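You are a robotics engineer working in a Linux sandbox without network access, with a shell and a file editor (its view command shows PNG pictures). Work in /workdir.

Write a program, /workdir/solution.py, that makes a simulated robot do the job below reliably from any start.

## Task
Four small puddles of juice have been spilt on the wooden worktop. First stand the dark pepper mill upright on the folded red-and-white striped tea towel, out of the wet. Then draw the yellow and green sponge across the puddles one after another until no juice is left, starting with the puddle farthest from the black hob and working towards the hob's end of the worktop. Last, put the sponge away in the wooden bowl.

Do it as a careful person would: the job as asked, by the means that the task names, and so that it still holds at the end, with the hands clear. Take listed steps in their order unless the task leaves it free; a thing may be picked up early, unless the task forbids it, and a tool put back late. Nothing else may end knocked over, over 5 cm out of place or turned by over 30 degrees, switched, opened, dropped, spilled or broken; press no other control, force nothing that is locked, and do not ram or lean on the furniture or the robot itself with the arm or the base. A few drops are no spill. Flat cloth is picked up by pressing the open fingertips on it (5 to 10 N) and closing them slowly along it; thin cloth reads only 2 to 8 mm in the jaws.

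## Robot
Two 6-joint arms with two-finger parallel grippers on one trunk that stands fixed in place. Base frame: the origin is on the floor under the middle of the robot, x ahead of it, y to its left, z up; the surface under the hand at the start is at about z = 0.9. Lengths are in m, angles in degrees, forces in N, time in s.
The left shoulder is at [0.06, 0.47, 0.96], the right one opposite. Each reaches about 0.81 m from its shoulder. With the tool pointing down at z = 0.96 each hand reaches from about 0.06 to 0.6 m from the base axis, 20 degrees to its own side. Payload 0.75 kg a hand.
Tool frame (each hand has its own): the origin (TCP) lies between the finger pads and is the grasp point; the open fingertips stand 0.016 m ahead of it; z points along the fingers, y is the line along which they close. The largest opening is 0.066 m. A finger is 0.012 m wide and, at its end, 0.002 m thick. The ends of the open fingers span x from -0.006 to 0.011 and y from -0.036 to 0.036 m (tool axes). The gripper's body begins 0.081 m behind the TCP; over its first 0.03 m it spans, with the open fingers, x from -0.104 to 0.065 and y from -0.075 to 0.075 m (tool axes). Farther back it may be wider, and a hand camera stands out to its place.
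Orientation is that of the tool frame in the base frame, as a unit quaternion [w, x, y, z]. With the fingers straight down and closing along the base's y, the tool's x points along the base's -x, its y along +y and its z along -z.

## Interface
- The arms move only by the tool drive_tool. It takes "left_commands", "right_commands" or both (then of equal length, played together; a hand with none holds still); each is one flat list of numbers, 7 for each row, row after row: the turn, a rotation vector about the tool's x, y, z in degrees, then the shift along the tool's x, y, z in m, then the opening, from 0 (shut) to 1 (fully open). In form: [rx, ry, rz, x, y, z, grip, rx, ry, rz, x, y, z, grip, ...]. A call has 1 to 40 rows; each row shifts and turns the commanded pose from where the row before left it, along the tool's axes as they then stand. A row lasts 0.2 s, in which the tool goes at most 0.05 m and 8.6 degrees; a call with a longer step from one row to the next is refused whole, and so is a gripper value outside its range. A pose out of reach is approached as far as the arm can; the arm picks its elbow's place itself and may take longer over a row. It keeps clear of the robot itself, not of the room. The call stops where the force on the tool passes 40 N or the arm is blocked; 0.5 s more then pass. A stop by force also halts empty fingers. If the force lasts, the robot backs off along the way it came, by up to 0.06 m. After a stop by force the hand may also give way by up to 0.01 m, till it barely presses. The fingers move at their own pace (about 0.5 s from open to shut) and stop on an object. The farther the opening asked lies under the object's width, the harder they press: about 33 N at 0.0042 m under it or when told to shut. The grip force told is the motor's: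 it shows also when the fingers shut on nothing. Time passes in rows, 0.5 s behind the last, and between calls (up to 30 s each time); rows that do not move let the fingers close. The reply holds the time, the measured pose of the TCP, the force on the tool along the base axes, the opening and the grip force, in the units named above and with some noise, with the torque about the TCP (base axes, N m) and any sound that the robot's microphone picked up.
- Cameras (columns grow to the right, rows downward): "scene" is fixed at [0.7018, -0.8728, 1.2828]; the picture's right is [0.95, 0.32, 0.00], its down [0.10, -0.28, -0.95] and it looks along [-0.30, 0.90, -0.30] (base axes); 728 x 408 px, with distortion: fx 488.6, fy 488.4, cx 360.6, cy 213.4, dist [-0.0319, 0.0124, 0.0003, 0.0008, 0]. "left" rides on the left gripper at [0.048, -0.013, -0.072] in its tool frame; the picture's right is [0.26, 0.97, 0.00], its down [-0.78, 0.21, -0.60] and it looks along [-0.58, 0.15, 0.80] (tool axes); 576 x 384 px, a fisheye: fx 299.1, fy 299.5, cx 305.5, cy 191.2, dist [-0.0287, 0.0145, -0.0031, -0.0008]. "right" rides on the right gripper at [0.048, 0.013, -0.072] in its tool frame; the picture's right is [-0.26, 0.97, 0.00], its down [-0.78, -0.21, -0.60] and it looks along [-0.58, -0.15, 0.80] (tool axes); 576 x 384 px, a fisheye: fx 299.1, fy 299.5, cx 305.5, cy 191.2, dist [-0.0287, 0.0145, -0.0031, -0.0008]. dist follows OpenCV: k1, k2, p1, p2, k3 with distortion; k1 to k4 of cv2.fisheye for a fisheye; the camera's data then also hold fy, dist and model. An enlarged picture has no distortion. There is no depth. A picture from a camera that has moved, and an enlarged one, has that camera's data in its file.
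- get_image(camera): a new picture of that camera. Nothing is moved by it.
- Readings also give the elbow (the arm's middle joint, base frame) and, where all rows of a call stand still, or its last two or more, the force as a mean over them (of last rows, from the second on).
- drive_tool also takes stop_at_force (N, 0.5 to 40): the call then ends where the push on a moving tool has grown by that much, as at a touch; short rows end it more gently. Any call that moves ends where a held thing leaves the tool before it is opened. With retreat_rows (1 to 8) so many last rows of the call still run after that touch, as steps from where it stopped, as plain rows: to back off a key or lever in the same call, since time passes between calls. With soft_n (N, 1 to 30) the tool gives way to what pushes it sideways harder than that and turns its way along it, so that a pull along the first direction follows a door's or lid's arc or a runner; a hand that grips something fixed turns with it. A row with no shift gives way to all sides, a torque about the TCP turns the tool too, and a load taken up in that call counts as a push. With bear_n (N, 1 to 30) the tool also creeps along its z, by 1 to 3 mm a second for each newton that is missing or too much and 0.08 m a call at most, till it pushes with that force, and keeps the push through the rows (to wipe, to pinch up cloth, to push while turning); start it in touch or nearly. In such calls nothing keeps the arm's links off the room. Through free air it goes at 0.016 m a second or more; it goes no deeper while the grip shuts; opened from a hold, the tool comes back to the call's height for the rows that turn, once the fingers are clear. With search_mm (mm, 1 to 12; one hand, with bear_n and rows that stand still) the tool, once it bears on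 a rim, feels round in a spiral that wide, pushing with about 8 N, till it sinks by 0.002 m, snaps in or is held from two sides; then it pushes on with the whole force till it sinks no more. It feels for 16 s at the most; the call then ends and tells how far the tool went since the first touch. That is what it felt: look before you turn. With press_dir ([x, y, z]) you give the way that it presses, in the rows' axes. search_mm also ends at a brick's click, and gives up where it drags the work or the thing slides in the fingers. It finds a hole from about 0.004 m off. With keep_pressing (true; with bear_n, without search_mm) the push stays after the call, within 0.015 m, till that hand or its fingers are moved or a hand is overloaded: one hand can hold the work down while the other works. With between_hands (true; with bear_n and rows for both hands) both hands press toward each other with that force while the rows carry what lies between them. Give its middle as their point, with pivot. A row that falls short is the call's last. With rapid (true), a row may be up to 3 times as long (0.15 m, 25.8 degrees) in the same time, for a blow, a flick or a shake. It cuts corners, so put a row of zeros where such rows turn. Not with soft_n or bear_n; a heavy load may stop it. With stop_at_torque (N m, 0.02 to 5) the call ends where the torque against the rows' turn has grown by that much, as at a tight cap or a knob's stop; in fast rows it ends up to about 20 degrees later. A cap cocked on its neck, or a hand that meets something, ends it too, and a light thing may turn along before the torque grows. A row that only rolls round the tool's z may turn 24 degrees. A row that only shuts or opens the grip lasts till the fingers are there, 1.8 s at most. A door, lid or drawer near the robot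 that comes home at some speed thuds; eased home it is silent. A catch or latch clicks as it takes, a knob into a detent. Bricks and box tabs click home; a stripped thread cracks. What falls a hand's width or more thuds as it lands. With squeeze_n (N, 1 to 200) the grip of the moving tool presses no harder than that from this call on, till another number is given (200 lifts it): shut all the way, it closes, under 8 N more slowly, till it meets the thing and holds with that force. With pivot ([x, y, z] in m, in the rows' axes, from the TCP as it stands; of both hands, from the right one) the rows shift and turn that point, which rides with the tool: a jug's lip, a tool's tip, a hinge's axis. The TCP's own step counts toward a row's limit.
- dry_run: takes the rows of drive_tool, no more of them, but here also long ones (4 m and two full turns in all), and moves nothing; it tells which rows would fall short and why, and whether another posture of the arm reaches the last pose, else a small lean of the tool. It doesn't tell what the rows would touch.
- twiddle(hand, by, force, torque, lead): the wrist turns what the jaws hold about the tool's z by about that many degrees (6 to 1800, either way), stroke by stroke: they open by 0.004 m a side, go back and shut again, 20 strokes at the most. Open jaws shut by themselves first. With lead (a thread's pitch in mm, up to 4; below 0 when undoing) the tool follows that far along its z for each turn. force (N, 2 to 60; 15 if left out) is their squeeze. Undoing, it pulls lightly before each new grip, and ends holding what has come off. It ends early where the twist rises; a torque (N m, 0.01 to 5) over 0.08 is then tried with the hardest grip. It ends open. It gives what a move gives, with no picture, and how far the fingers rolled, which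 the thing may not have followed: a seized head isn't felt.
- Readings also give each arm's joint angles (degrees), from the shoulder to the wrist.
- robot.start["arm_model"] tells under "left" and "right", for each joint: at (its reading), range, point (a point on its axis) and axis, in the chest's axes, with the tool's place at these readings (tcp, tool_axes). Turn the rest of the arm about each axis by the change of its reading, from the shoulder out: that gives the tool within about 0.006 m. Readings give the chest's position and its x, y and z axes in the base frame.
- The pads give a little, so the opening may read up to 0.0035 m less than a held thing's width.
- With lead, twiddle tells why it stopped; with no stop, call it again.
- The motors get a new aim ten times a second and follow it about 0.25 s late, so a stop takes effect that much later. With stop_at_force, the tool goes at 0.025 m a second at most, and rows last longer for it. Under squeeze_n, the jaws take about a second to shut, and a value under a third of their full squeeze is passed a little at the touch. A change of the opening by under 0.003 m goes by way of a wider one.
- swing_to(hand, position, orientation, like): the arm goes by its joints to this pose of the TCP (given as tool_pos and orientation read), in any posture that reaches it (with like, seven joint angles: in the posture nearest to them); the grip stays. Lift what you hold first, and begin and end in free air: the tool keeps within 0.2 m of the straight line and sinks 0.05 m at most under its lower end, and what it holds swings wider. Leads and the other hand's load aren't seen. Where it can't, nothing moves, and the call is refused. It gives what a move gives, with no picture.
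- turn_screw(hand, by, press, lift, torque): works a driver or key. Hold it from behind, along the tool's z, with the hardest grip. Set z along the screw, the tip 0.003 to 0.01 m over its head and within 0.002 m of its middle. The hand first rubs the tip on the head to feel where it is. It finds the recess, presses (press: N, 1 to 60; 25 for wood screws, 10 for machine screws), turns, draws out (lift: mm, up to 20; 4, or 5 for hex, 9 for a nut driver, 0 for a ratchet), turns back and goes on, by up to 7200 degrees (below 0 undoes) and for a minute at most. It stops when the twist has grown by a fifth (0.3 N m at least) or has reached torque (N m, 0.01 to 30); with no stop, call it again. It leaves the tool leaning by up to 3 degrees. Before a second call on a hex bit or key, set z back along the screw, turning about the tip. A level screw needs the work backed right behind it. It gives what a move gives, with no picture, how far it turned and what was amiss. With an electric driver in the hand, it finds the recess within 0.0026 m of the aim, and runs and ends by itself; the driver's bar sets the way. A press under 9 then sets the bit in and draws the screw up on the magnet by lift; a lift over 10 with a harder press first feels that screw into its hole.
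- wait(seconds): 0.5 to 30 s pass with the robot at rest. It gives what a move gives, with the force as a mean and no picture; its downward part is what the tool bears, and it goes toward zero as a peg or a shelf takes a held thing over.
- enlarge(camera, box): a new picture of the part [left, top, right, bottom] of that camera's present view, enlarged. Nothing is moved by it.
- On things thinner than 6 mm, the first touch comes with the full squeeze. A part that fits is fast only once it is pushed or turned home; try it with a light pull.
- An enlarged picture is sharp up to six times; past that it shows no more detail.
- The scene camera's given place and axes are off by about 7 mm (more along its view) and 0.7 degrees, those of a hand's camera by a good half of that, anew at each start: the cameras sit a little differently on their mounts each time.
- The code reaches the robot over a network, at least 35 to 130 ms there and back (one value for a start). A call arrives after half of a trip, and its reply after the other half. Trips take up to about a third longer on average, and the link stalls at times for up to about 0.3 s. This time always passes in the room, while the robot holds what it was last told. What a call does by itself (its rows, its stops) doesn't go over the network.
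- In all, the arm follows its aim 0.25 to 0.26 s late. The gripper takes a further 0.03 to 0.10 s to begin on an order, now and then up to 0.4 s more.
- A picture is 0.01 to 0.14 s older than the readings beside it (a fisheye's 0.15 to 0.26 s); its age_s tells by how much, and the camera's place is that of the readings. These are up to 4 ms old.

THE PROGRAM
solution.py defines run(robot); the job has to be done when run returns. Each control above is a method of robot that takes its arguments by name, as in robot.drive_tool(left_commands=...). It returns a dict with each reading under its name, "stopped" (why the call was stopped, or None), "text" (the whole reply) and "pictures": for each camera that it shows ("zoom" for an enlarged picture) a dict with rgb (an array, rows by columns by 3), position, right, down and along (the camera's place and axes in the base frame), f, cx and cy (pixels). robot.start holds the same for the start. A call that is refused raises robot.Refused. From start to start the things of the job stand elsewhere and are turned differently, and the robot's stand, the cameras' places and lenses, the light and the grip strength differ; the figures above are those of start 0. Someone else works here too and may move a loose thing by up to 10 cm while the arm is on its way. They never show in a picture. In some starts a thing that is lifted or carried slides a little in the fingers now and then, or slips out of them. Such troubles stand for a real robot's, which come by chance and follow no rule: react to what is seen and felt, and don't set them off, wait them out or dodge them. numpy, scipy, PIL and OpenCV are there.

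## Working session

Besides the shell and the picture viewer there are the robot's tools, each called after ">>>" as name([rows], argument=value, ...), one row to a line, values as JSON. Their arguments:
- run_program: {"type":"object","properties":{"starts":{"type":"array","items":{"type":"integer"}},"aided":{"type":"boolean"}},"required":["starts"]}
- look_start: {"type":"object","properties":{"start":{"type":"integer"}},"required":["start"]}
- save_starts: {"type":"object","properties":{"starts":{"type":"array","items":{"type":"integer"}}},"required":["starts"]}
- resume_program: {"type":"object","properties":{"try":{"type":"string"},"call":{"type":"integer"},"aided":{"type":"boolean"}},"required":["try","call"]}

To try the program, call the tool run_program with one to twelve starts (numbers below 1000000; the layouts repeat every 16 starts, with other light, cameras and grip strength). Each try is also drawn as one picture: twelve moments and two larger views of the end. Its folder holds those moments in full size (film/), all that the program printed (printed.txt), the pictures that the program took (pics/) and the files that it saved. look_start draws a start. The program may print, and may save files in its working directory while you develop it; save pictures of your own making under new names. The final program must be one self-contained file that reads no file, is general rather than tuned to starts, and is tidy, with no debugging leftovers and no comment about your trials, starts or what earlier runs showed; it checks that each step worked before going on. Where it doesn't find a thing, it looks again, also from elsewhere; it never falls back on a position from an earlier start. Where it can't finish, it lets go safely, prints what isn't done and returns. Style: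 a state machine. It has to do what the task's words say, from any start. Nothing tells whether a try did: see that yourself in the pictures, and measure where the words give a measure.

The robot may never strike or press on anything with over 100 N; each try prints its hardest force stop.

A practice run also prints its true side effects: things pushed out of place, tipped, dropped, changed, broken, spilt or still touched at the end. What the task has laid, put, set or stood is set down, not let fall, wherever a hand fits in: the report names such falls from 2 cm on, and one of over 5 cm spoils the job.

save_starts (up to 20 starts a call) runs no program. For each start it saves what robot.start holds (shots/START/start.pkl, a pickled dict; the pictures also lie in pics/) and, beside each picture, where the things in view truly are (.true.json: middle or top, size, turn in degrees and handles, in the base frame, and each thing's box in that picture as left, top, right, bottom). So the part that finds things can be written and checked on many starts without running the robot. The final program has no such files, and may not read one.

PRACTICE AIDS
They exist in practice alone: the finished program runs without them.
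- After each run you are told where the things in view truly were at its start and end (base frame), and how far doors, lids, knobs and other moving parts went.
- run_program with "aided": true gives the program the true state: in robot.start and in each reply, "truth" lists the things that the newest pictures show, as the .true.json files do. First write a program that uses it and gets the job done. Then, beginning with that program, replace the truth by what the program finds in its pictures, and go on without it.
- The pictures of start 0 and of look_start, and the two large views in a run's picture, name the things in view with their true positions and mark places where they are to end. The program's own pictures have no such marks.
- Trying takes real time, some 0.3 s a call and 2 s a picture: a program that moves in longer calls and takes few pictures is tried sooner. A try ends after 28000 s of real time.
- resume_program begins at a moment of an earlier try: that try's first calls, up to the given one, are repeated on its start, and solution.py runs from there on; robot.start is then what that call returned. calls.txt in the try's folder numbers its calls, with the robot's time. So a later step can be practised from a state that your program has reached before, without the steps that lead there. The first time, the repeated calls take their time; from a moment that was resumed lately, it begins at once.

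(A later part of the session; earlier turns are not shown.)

View /workdir/w/a.png

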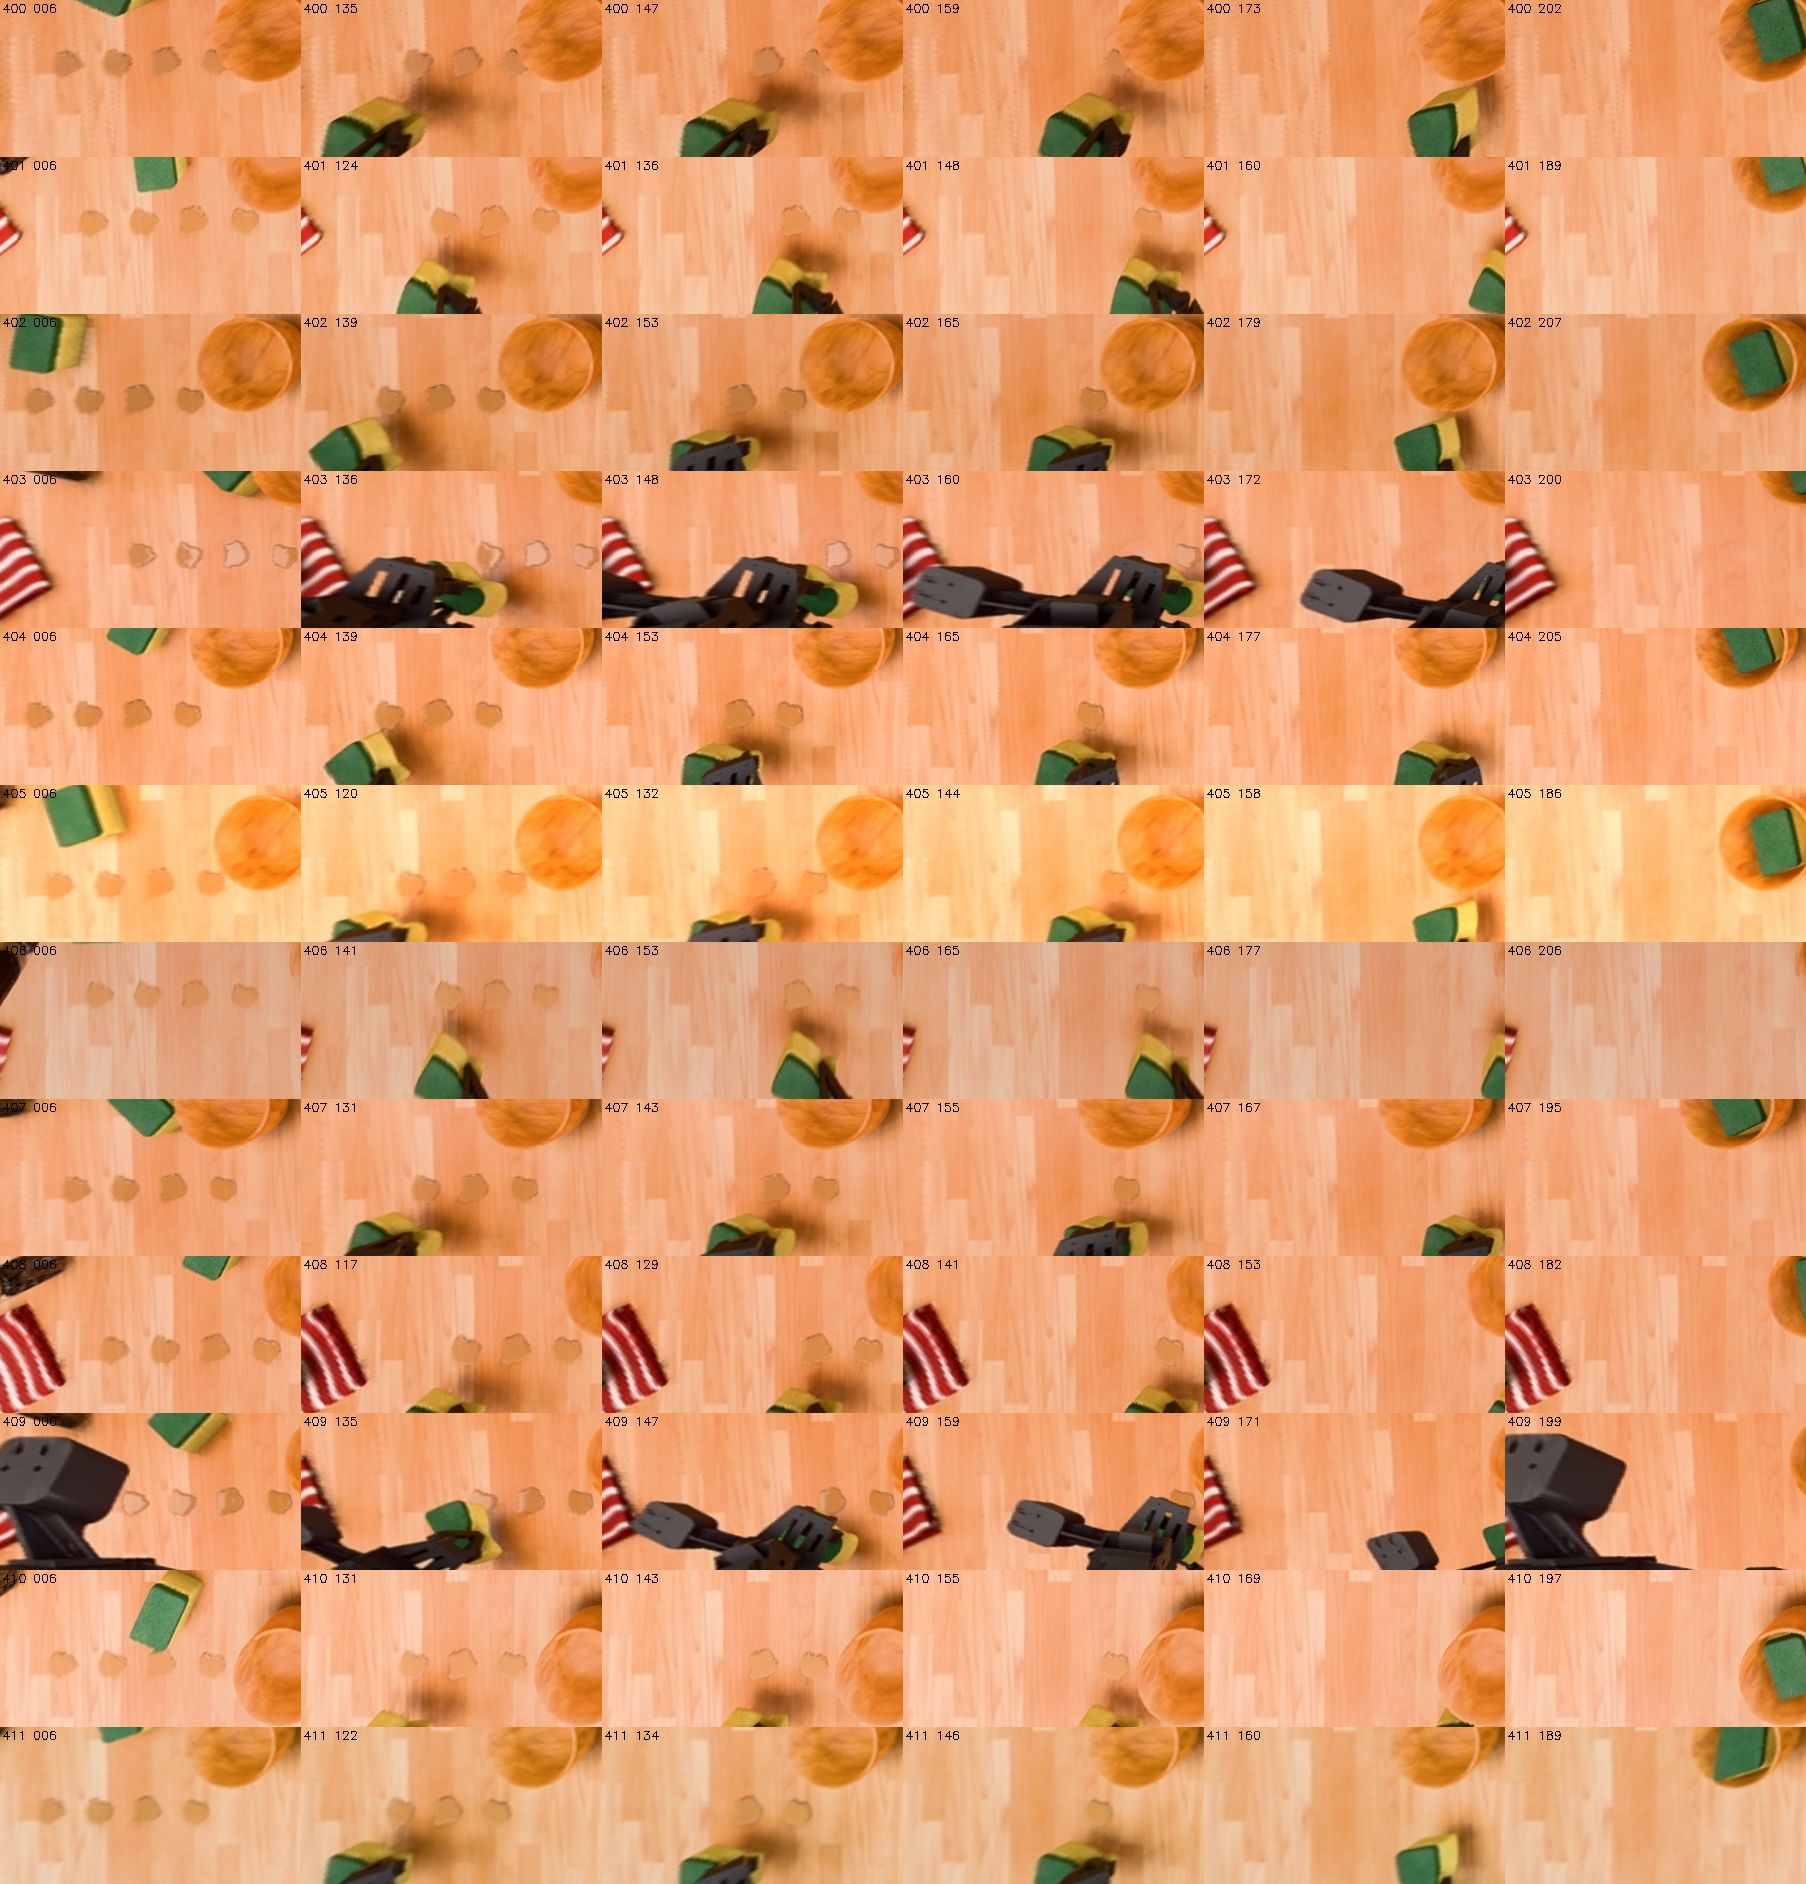

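View /workdir/w/b.png

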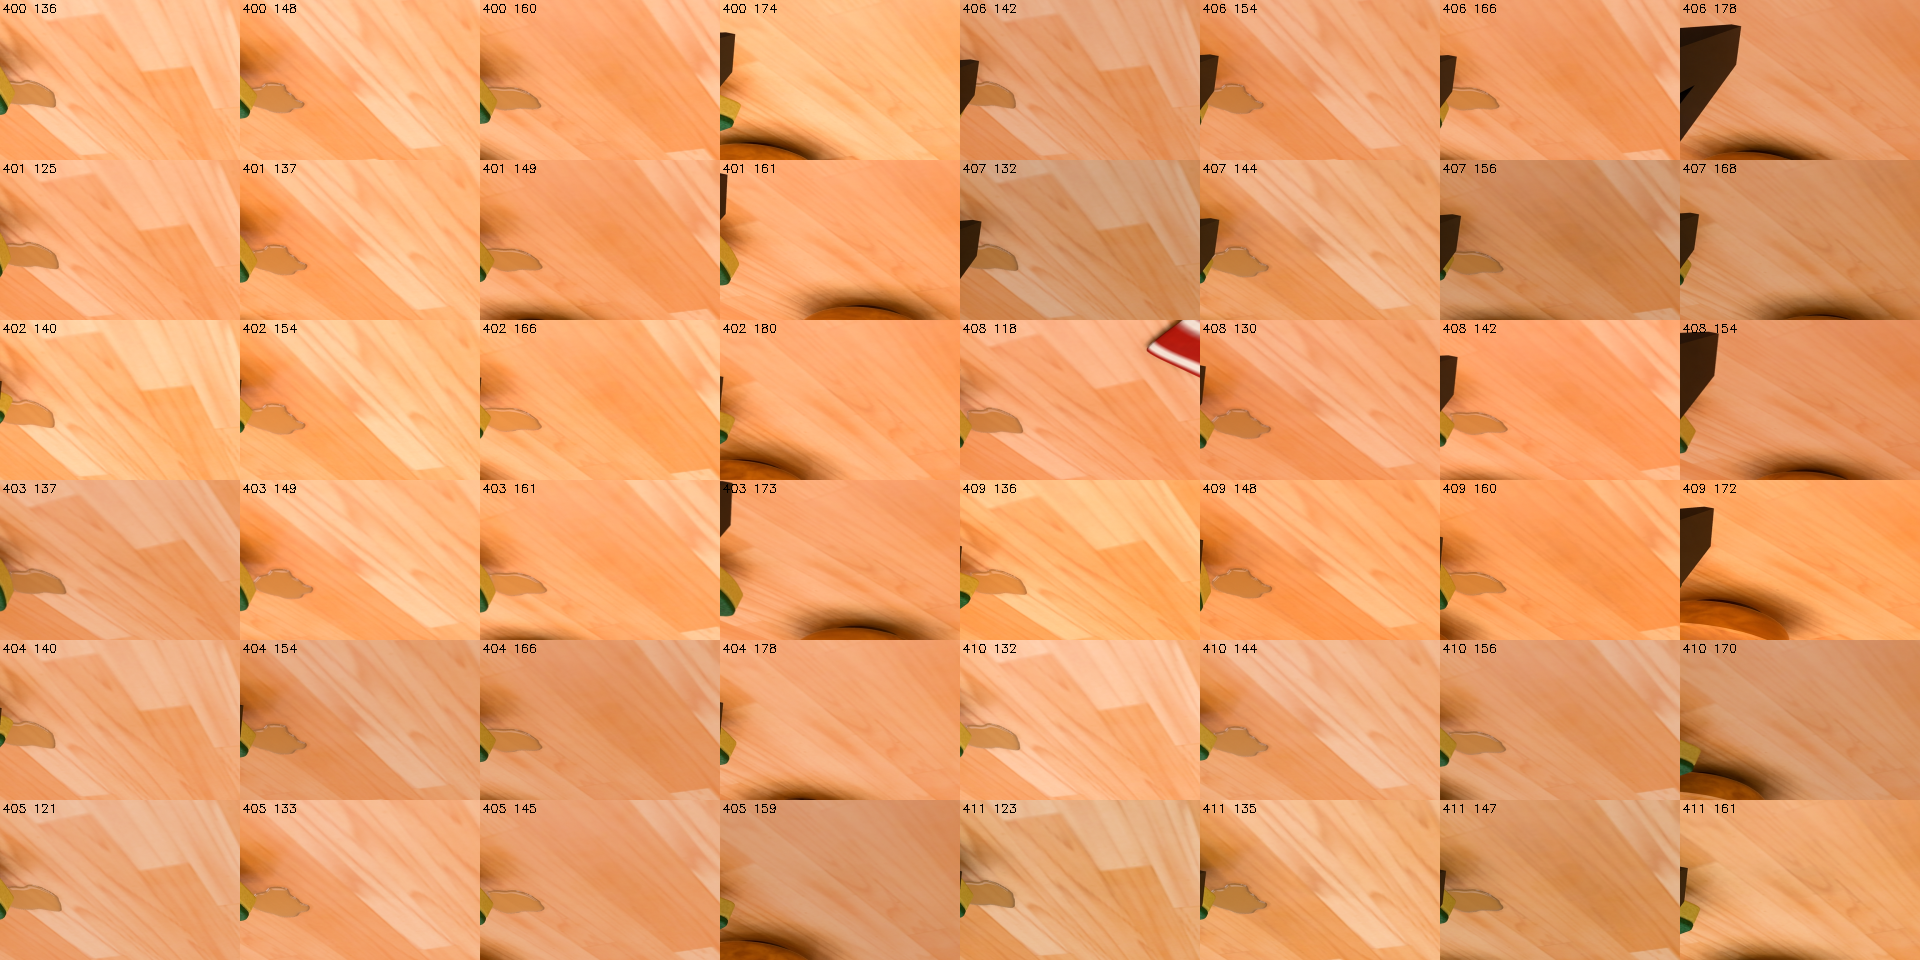

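>>> run_program(starts=[412,413,414,415,5016,5017,5018,5019,5020,5021,5022,5023])

```text
start 412: the program ran to its end; ended at 324 s after 171 calls; force stops 0; side effects: none; picture: runs/056_start412/film.png
truly, at the start (base frame, m): pepper mill middle [0.582, 0.222, 0.937], turned -40.0 degrees; folded tea towel middle [0.38, 0.301, 0.908], turned 75.0 degrees; sponge middle [0.63, 0.003, 0.916]; wooden bowl middle [0.564, -0.306, 0.931], turned -41.0 degrees
truly, at the end (base frame, m): pepper mill middle [0.388, 0.3, 0.954], turned -42.0 degrees; folded tea towel middle [0.38, 0.301, 0.908], turned 75.0 degrees; sponge middle [0.565, -0.307, 0.937]; wooden bowl middle [0.564, -0.306, 0.931], turned -41.0 degrees; head of the pepper mill middle [0.388, 0.3, 1.021], turned to -0.0 degrees (shut 0.0, open 360.0); top of the pepper mill middle [0.388, 0.3, 0.989], turned -42.0 degrees; kitchen scale tare button middle [0.534, -0.575, 0.919], slid to -0.0 (shut 0.0, open 0.002); ramekin middle [0.57, -0.71, 0.923], turned -90.0 degrees; kitchen scale middle [0.62, -0.52, 0.909], turned -90.0 degrees
truly, parts that move: kitchen scale tare button slides from 0 (shut) to 2 (open) mm: -0 at the start, -0 to -0 on the way, -0 at the end; head of the pepper mill turns from 0 (shut) to 360 (open) degrees: 0 at the start, 0 to 0 on the way, -0 at the end; right double base unit door turns from 0 (shut) to 108 (open) degrees: 0 at the start, 0 to 0 on the way, 0 at the end
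Done.

start 413: the program ran to its end; ended at 354 s after 176 calls; force stops 0; side effects: none; picture: runs/056_start413/film.png
truly, at the start (base frame, m): pepper mill middle [0.632, 0.272, 0.937], turned -40.0 degrees; folded tea towel middle [0.385, 0.37, 0.908], turned -49.0 degrees; sponge middle [0.617, 0.036, 0.916]; wooden bowl middle [0.635, -0.222, 0.931], turned -81.0 degrees
truly, at the end (base frame, m): pepper mill middle [0.389, 0.369, 0.954], turned -37.0 degrees; folded tea towel middle [0.385, 0.37, 0.908], turned -49.0 degrees; sponge middle [0.63, -0.224, 0.939]; wooden bowl middle [0.635, -0.222, 0.931], turned -81.0 degrees; head of the pepper mill middle [0.389, 0.369, 1.021], turned to -0.0 degrees (shut 0.0, open 360.0); kitchen scale tare button middle [0.584, -0.525, 0.919], slid to -0.0 (shut 0.0, open 0.002)
truly, parts that move: head of the pepper mill turns from 0 (shut) to 360 (open) degrees: 0 at the start, 0 to 0 on the way, -0 at the end; kitchen scale tare button slides from 0 (shut) to 2 (open) mm: -0 at the start, -0 to -0 on the way, -0 at the end; right double base unit door turns from 0 (shut) to 108 (open) degrees: 0 at the start, 0 to 0 on the way, 0 at the end
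Done.

start 414: the program ran to its end; ended at 308 s after 167 calls; force stops 0; side effects: none; picture: runs/056_start414/film.png
truly, at the start (base frame, m): pepper mill middle [0.582, 0.122, 0.937], turned -40.0 degrees; folded tea towel middle [0.369, 0.316, 0.908], turned -127.0 degrees; sponge middle [0.592, -0.08, 0.916]; wooden bowl middle [0.576, -0.303, 0.931], turned -13.0 degrees; head of the pepper mill middle [0.582, 0.122, 1.004], turned to 0.0 degrees (shut 0.0, open 360.0)
truly, at the end (base frame, m): pepper mill middle [0.374, 0.313, 0.954], turned -33.0 degrees; folded tea towel middle [0.369, 0.316, 0.908], turned -127.0 degrees; sponge middle [0.579, -0.304, 0.937]; wooden bowl middle [0.576, -0.303, 0.931], turned -13.0 degrees; head of the pepper mill middle [0.374, 0.313, 1.021], turned to 0.0 degrees (shut 0.0, open 360.0); kitchen scale tare button middle [0.534, -0.675, 0.919], slid to -0.0 (shut 0.0, open 0.002)
truly, parts that move: head of the pepper mill turns from 0 (shut) to 360 (open) degrees: 0 at the start, 0 to 0 on the way, 0 at the end; kitchen scale tare button slides from 0 (shut) to 2 (open) mm: -0 at the start, -0 to -0 on the way, -0 at the end; right double base unit door turns from 0 (shut) to 108 (open) degrees: 0 at the start, 0 to 0 on the way, 0 at the end
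Done.

start 415: the program ran to its end; ended at 316 s after 160 calls; force stops 0; side effects: none; picture: runs/056_start415/film.png
truly, at the start (base frame, m): pepper mill middle [0.582, 0.122, 0.937], turned -40.0 degrees; folded tea towel middle [0.395, 0.262, 0.908], turned 123.0 degrees; sponge middle [0.571, -0.17, 0.916]; wooden bowl middle [0.485, -0.428, 0.931], turned 175.0 degrees
truly, at the end (base frame, m): pepper mill middle [0.396, 0.26, 0.954], turned -39.0 degrees; folded tea towel middle [0.395, 0.262, 0.908], turned 123.0 degrees; sponge middle [0.487, -0.43, 0.937]; wooden bowl middle [0.485, -0.428, 0.931], turned 175.0 degrees; head of the pepper mill middle [0.396, 0.26, 1.021], turned to 0.0 degrees (shut 0.0, open 360.0); kitchen scale tare button middle [0.534, -0.675, 0.919], slid to -0.0 (shut 0.0, open 0.002)
truly, parts that move: head of the pepper mill turns from 0 (shut) to 360 (open) degrees: 0 at the start, 0 to 0 on the way, 0 at the end; kitchen scale tare button slides from 0 (shut) to 2 (open) mm: -0 at the start, -0 to -0 on the way, -0 at the end; right double base unit door turns from 0 (shut) to 108 (open) degrees: 0 at the start, 0 to 0 on the way, 0 at the end
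Done.

start 5016: the program ran to its end; ended at 310 s after 169 calls; force stops 0; side effects: none; picture: runs/056_start5016/film.png
truly, at the start (base frame, m): pepper mill middle [0.582, 0.122, 0.937], turned -40.0 degrees; folded tea towel middle [0.401, 0.2, 0.908], turned 118.0 degrees; sponge middle [0.622, -0.183, 0.916]; wooden bowl middle [0.575, -0.37, 0.931], turned -173.0 degrees
truly, at the end (base frame, m): pepper mill middle [0.401, 0.2, 0.954], turned -46.0 degrees; folded tea towel middle [0.401, 0.2, 0.908], turned 118.0 degrees; sponge middle [0.575, -0.373, 0.937]; wooden bowl middle [0.575, -0.371, 0.931], turned -173.0 degrees; head of the pepper mill middle [0.401, 0.2, 1.021], turned to 0.0 degrees (shut 0.0, open 360.0); top of the pepper mill middle [0.401, 0.2, 0.989], turned -46.0 degrees; kitchen scale tare button middle [0.534, -0.675, 0.919], slid to -0.0 (shut 0.0, open 0.002)
truly, parts that move: head of the pepper mill turns from 0 (shut) to 360 (open) degrees: 0 at the start, 0 to 0 on the way, 0 at the end; kitchen scale tare button slides from 0 (shut) to 2 (open) mm: -0 at the start, -0 to -0 on the way, -0 at the end; right double base unit door turns from 0 (shut) to 108 (open) degrees: 0 at the start, 0 to 0 on the way, 0 at the end
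Done.

start 5017: the program ran to its end; ended at 337 s after 173 calls; force stops 0; side effects: sponge was let fall 2 cm into its place; picture: runs/056_start5017/film.png
truly, at the start (base frame, m): pepper mill middle [0.582, 0.122, 0.937], turned -40.0 degrees; folded tea towel middle [0.409, 0.296, 0.908], turned 23.0 degrees; sponge middle [0.563, -0.11, 0.916]; wooden bowl middle [0.471, -0.399, 0.931], turned -3.0 degrees
truly, at the end (base frame, m): pepper mill middle [0.414, 0.292, 0.954], turned -33.0 degrees; folded tea towel middle [0.409, 0.296, 0.908], turned 23.0 degrees; sponge middle [0.473, -0.4, 0.937]; wooden bowl middle [0.471, -0.399, 0.931], turned -3.0 degrees; head of the pepper mill middle [0.414, 0.292, 1.021], turned to 0.0 degrees (shut 0.0, open 360.0); top of the pepper mill middle [0.414, 0.292, 0.989], turned -33.0 degrees; kitchen scale tare button middle [0.534, -0.675, 0.919], slid to -0.0 (shut 0.0, open 0.002)
truly, parts that move: head of the pepper mill turns from 0 (shut) to 360 (open) degrees: 0 at the start, 0 to 0 on the way, 0 at the end; kitchen scale tare button slides from 0 (shut) to 2 (open) mm: -0 at the start, -0 to -0 on the way, -0 at the end; right double base unit door turns from 0 (shut) to 108 (open) degrees: 0 at the start, 0 to 0 on the way, 0 at the end
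Done.

start 5018: the program ran to its end; ended at 330 s after 172 calls; force stops 0; side effects: none; picture: runs/056_start5018/film.png
truly, at the start (base frame, m): pepper mill middle [0.582, 0.222, 0.937], turned -40.0 degrees; folded tea towel middle [0.335, 0.4, 0.908], turned -99.0 degrees; sponge middle [0.541, -0.086, 0.916]; wooden bowl middle [0.489, -0.314, 0.931], turned 101.0 degrees
truly, at the end (base frame, m): pepper mill middle [0.343, 0.398, 0.954], turned -28.0 degrees; folded tea towel middle [0.335, 0.4, 0.908], turned -99.0 degrees; sponge middle [0.489, -0.316, 0.937]; wooden bowl middle [0.489, -0.314, 0.931], turned 101.0 degrees; head of the pepper mill middle [0.343, 0.398, 1.021], turned to -0.0 degrees (shut 0.0, open 360.0); kitchen scale tare button middle [0.534, -0.575, 0.919], slid to -0.0 (shut 0.0, open 0.002); ramekin middle [0.57, -0.71, 0.923], turned -90.0 degrees; kitchen scale middle [0.62, -0.52, 0.909], turned -90.0 degrees
truly, parts that move: head of the pepper mill turns from 0 (shut) to 360 (open) degrees: 0 at the start, 0 to 0 on the way, -0 at the end; kitchen scale tare button slides from 0 (shut) to 2 (open) mm: -0 at the start, -0 to -0 on the way, -0 at the end; right double base unit door turns from 0 (shut) to 108 (open) degrees: 0 at the start, 0 to 0 on the way, 0 at the end
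Done.

start 5019: the program ran to its end; ended at 337 s after 178 calls; force stops 0; side effects: none; picture: runs/056_start5019/film.png
truly, at the start (base frame, m): pepper mill middle [0.582, 0.272, 0.937], turned -40.0 degrees; folded tea towel middle [0.357, 0.408, 0.908], turned -158.0 degrees; sponge middle [0.618, 0.003, 0.916]; wooden bowl middle [0.584, -0.244, 0.931], turned -89.0 degrees
truly, at the end (base frame, m): pepper mill middle [0.363, 0.404, 0.954], turned -31.0 degrees; folded tea towel middle [0.357, 0.408, 0.908], turned -158.0 degrees; sponge middle [0.576, -0.243, 0.938]; wooden bowl middle [0.584, -0.244, 0.931], turned -89.0 degrees; head of the pepper mill middle [0.363, 0.404, 1.021], turned to 0.0 degrees (shut 0.0, open 360.0); kitchen scale tare button middle [0.534, -0.525, 0.919], slid to -0.0 (shut 0.0, open 0.002); ramekin middle [0.57, -0.66, 0.923], turned -90.0 degrees; kitchen scale middle [0.62, -0.47, 0.909], turned -90.0 degrees
truly, parts that move: head of the pepper mill turns from 0 (shut) to 360 (open) degrees: 0 at the start, 0 to 0 on the way, 0 at the end; kitchen scale tare button slides from 0 (shut) to 2 (open) mm: -0 at the start, -0 to -0 on the way, -0 at the end; right double base unit door turns from 0 (shut) to 108 (open) degrees: 0 at the start, 0 to 0 on the way, 0 at the end
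Done.

start 5020: the program ran to its end; ended at 331 s after 172 calls; force stops 0; side effects: none; picture: runs/056_start5020/film.png
truly, at the start (base frame, m): pepper mill middle [0.582, 0.222, 0.937], turned -40.0 degrees; folded tea towel middle [0.38, 0.301, 0.908], turned 75.0 degrees; sponge middle [0.63, 0.003, 0.916]; wooden bowl middle [0.564, -0.306, 0.931], turned -41.0 degrees
truly, at the end (base frame, m): pepper mill middle [0.388, 0.301, 0.954], turned -41.0 degrees; folded tea towel middle [0.38, 0.301, 0.908], turned 75.0 degrees; sponge middle [0.561, -0.307, 0.937]; wooden bowl middle [0.564, -0.306, 0.931], turned -41.0 degrees; head of the pepper mill middle [0.388, 0.301, 1.021], turned to -0.0 degrees (shut 0.0, open 360.0); kitchen scale tare button middle [0.534, -0.575, 0.919], slid to -0.0 (shut 0.0, open 0.002); ramekin middle [0.57, -0.71, 0.923], turned -90.0 degrees; kitchen scale middle [0.62, -0.52, 0.909], turned -90.0 degrees
truly, parts that move: kitchen scale tare button slides from 0 (shut) to 2 (open) mm: -0 at the start, -0 to -0 on the way, -0 at the end; head of the pepper mill turns from 0 (shut) to 360 (open) degrees: 0 at the start, 0 to 0 on the way, -0 at the end; right double base unit door turns from 0 (shut) to 108 (open) degrees: 0 at the start, 0 to 0 on the way, 0 at the end
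Done.

start 5021: the program ran to its end; ended at 359 s after 176 calls; force stops 0; side effects: none; picture: runs/056_start5021/film.png
truly, at the start (base frame, m): pepper mill middle [0.632, 0.272, 0.937], turned -40.0 degrees; folded tea towel middle [0.385, 0.37, 0.908], turned -49.0 degrees; sponge middle [0.617, 0.036, 0.916]; wooden bowl middle [0.635, -0.222, 0.931], turned -81.0 degrees; kitchen scale tare button middle [0.584, -0.525, 0.919], slid to -0.0 (shut 0.0, open 0.002); ramekin middle [0.62, -0.66, 0.923], turned -90.0 degrees; kitchen scale middle [0.67, -0.47, 0.909], turned -90.0 degrees
truly, at the end (base frame, m): pepper mill middle [0.384, 0.367, 0.954], turned -38.0 degrees; folded tea towel middle [0.385, 0.37, 0.908], turned -49.0 degrees; sponge middle [0.633, -0.224, 0.937]; wooden bowl middle [0.635, -0.222, 0.931], turned -81.0 degrees; head of the pepper mill middle [0.384, 0.367, 1.021], turned to 0.0 degrees (shut 0.0, open 360.0); top of the pepper mill middle [0.384, 0.367, 0.989], turned -38.0 degrees; kitchen scale tare button middle [0.584, -0.525, 0.919], slid to -0.0 (shut 0.0, open 0.002)
truly, parts that move: kitchen scale tare button slides from 0 (shut) to 2 (open) mm: -0 at the start, -0 to -0 on the way, -0 at the end; head of the pepper mill turns from 0 (shut) to 360 (open) degrees: 0 at the start, 0 to 0 on the way, 0 at the end; right double base unit door turns from 0 (shut) to 108 (open) degrees: 0 at the start, 0 to 0 on the way, 0 at the end
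Done.

start 5022: the program ran to its end; ended at 306 s after 167 calls; force stops 0; side effects: none; picture: runs/056_start5022/film.png
truly, at the start (base frame, m): pepper mill middle [0.582, 0.122, 0.937], turned -40.0 degrees; folded tea towel middle [0.369, 0.316, 0.908], turned -127.0 degrees; sponge middle [0.592, -0.08, 0.916]; wooden bowl middle [0.576, -0.303, 0.931], turned -13.0 degrees
truly, at the end (base frame, m): pepper mill middle [0.376, 0.315, 0.954], turned -34.0 degrees; folded tea towel middle [0.369, 0.316, 0.908], turned -127.0 degrees; sponge middle [0.573, -0.302, 0.937]; wooden bowl middle [0.576, -0.303, 0.931], turned -13.0 degrees; head of the pepper mill middle [0.376, 0.315, 1.021], turned to 0.0 degrees (shut 0.0, open 360.0); kitchen scale tare button middle [0.534, -0.675, 0.919], slid to -0.0 (shut 0.0, open 0.002)
truly, parts that move: kitchen scale tare button slides from 0 (shut) to 2 (open) mm: -0 at the start, -0 to -0 on the way, -0 at the end; head of the pepper mill turns from 0 (shut) to 360 (open) degrees: 0 at the start, 0 to 0 on the way, 0 at the end; right double base unit door turns from 0 (shut) to 108 (open) degrees: 0 at the start, 0 to 0 on the way, 0 at the end
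Done.

start 5023: the program ran to its end; ended at 304 s after 160 calls; force stops 0; side effects: none; picture: runs/056_start5023/film.png
truly, at the start (base frame, m): pepper mill middle [0.582, 0.122, 0.937], turned -40.0 degrees; folded tea towel middle [0.395, 0.262, 0.908], turned 123.0 degrees; sponge middle [0.571, -0.17, 0.916]; wooden bowl middle [0.485, -0.428, 0.931], turned 175.0 degrees
truly, at the end (base frame, m): pepper mill middle [0.395, 0.261, 0.954], turned -40.0 degrees; folded tea towel middle [0.395, 0.262, 0.908], turned 123.0 degrees; sponge middle [0.485, -0.423, 0.937]; wooden bowl middle [0.485, -0.428, 0.931], turned 175.0 degrees; head of the pepper mill middle [0.395, 0.261, 1.021], turned to -0.0 degrees (shut 0.0, open 360.0); kitchen scale tare button middle [0.534, -0.675, 0.919], slid to -0.0 (shut 0.0, open 0.002)
truly, parts that move: head of the pepper mill turns from 0 (shut) to 360 (open) degrees: 0 at the start, 0 to 0 on the way, -0 at the end; kitchen scale tare button slides from 0 (shut) to 2 (open) mm: -0 at the start, -0 to -0 on the way, -0 at the end; right double base unit door turns from 0 (shut) to 108 (open) degrees: 0 at the start, 0 to 0 on the way, 0 at the end
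Done.
```

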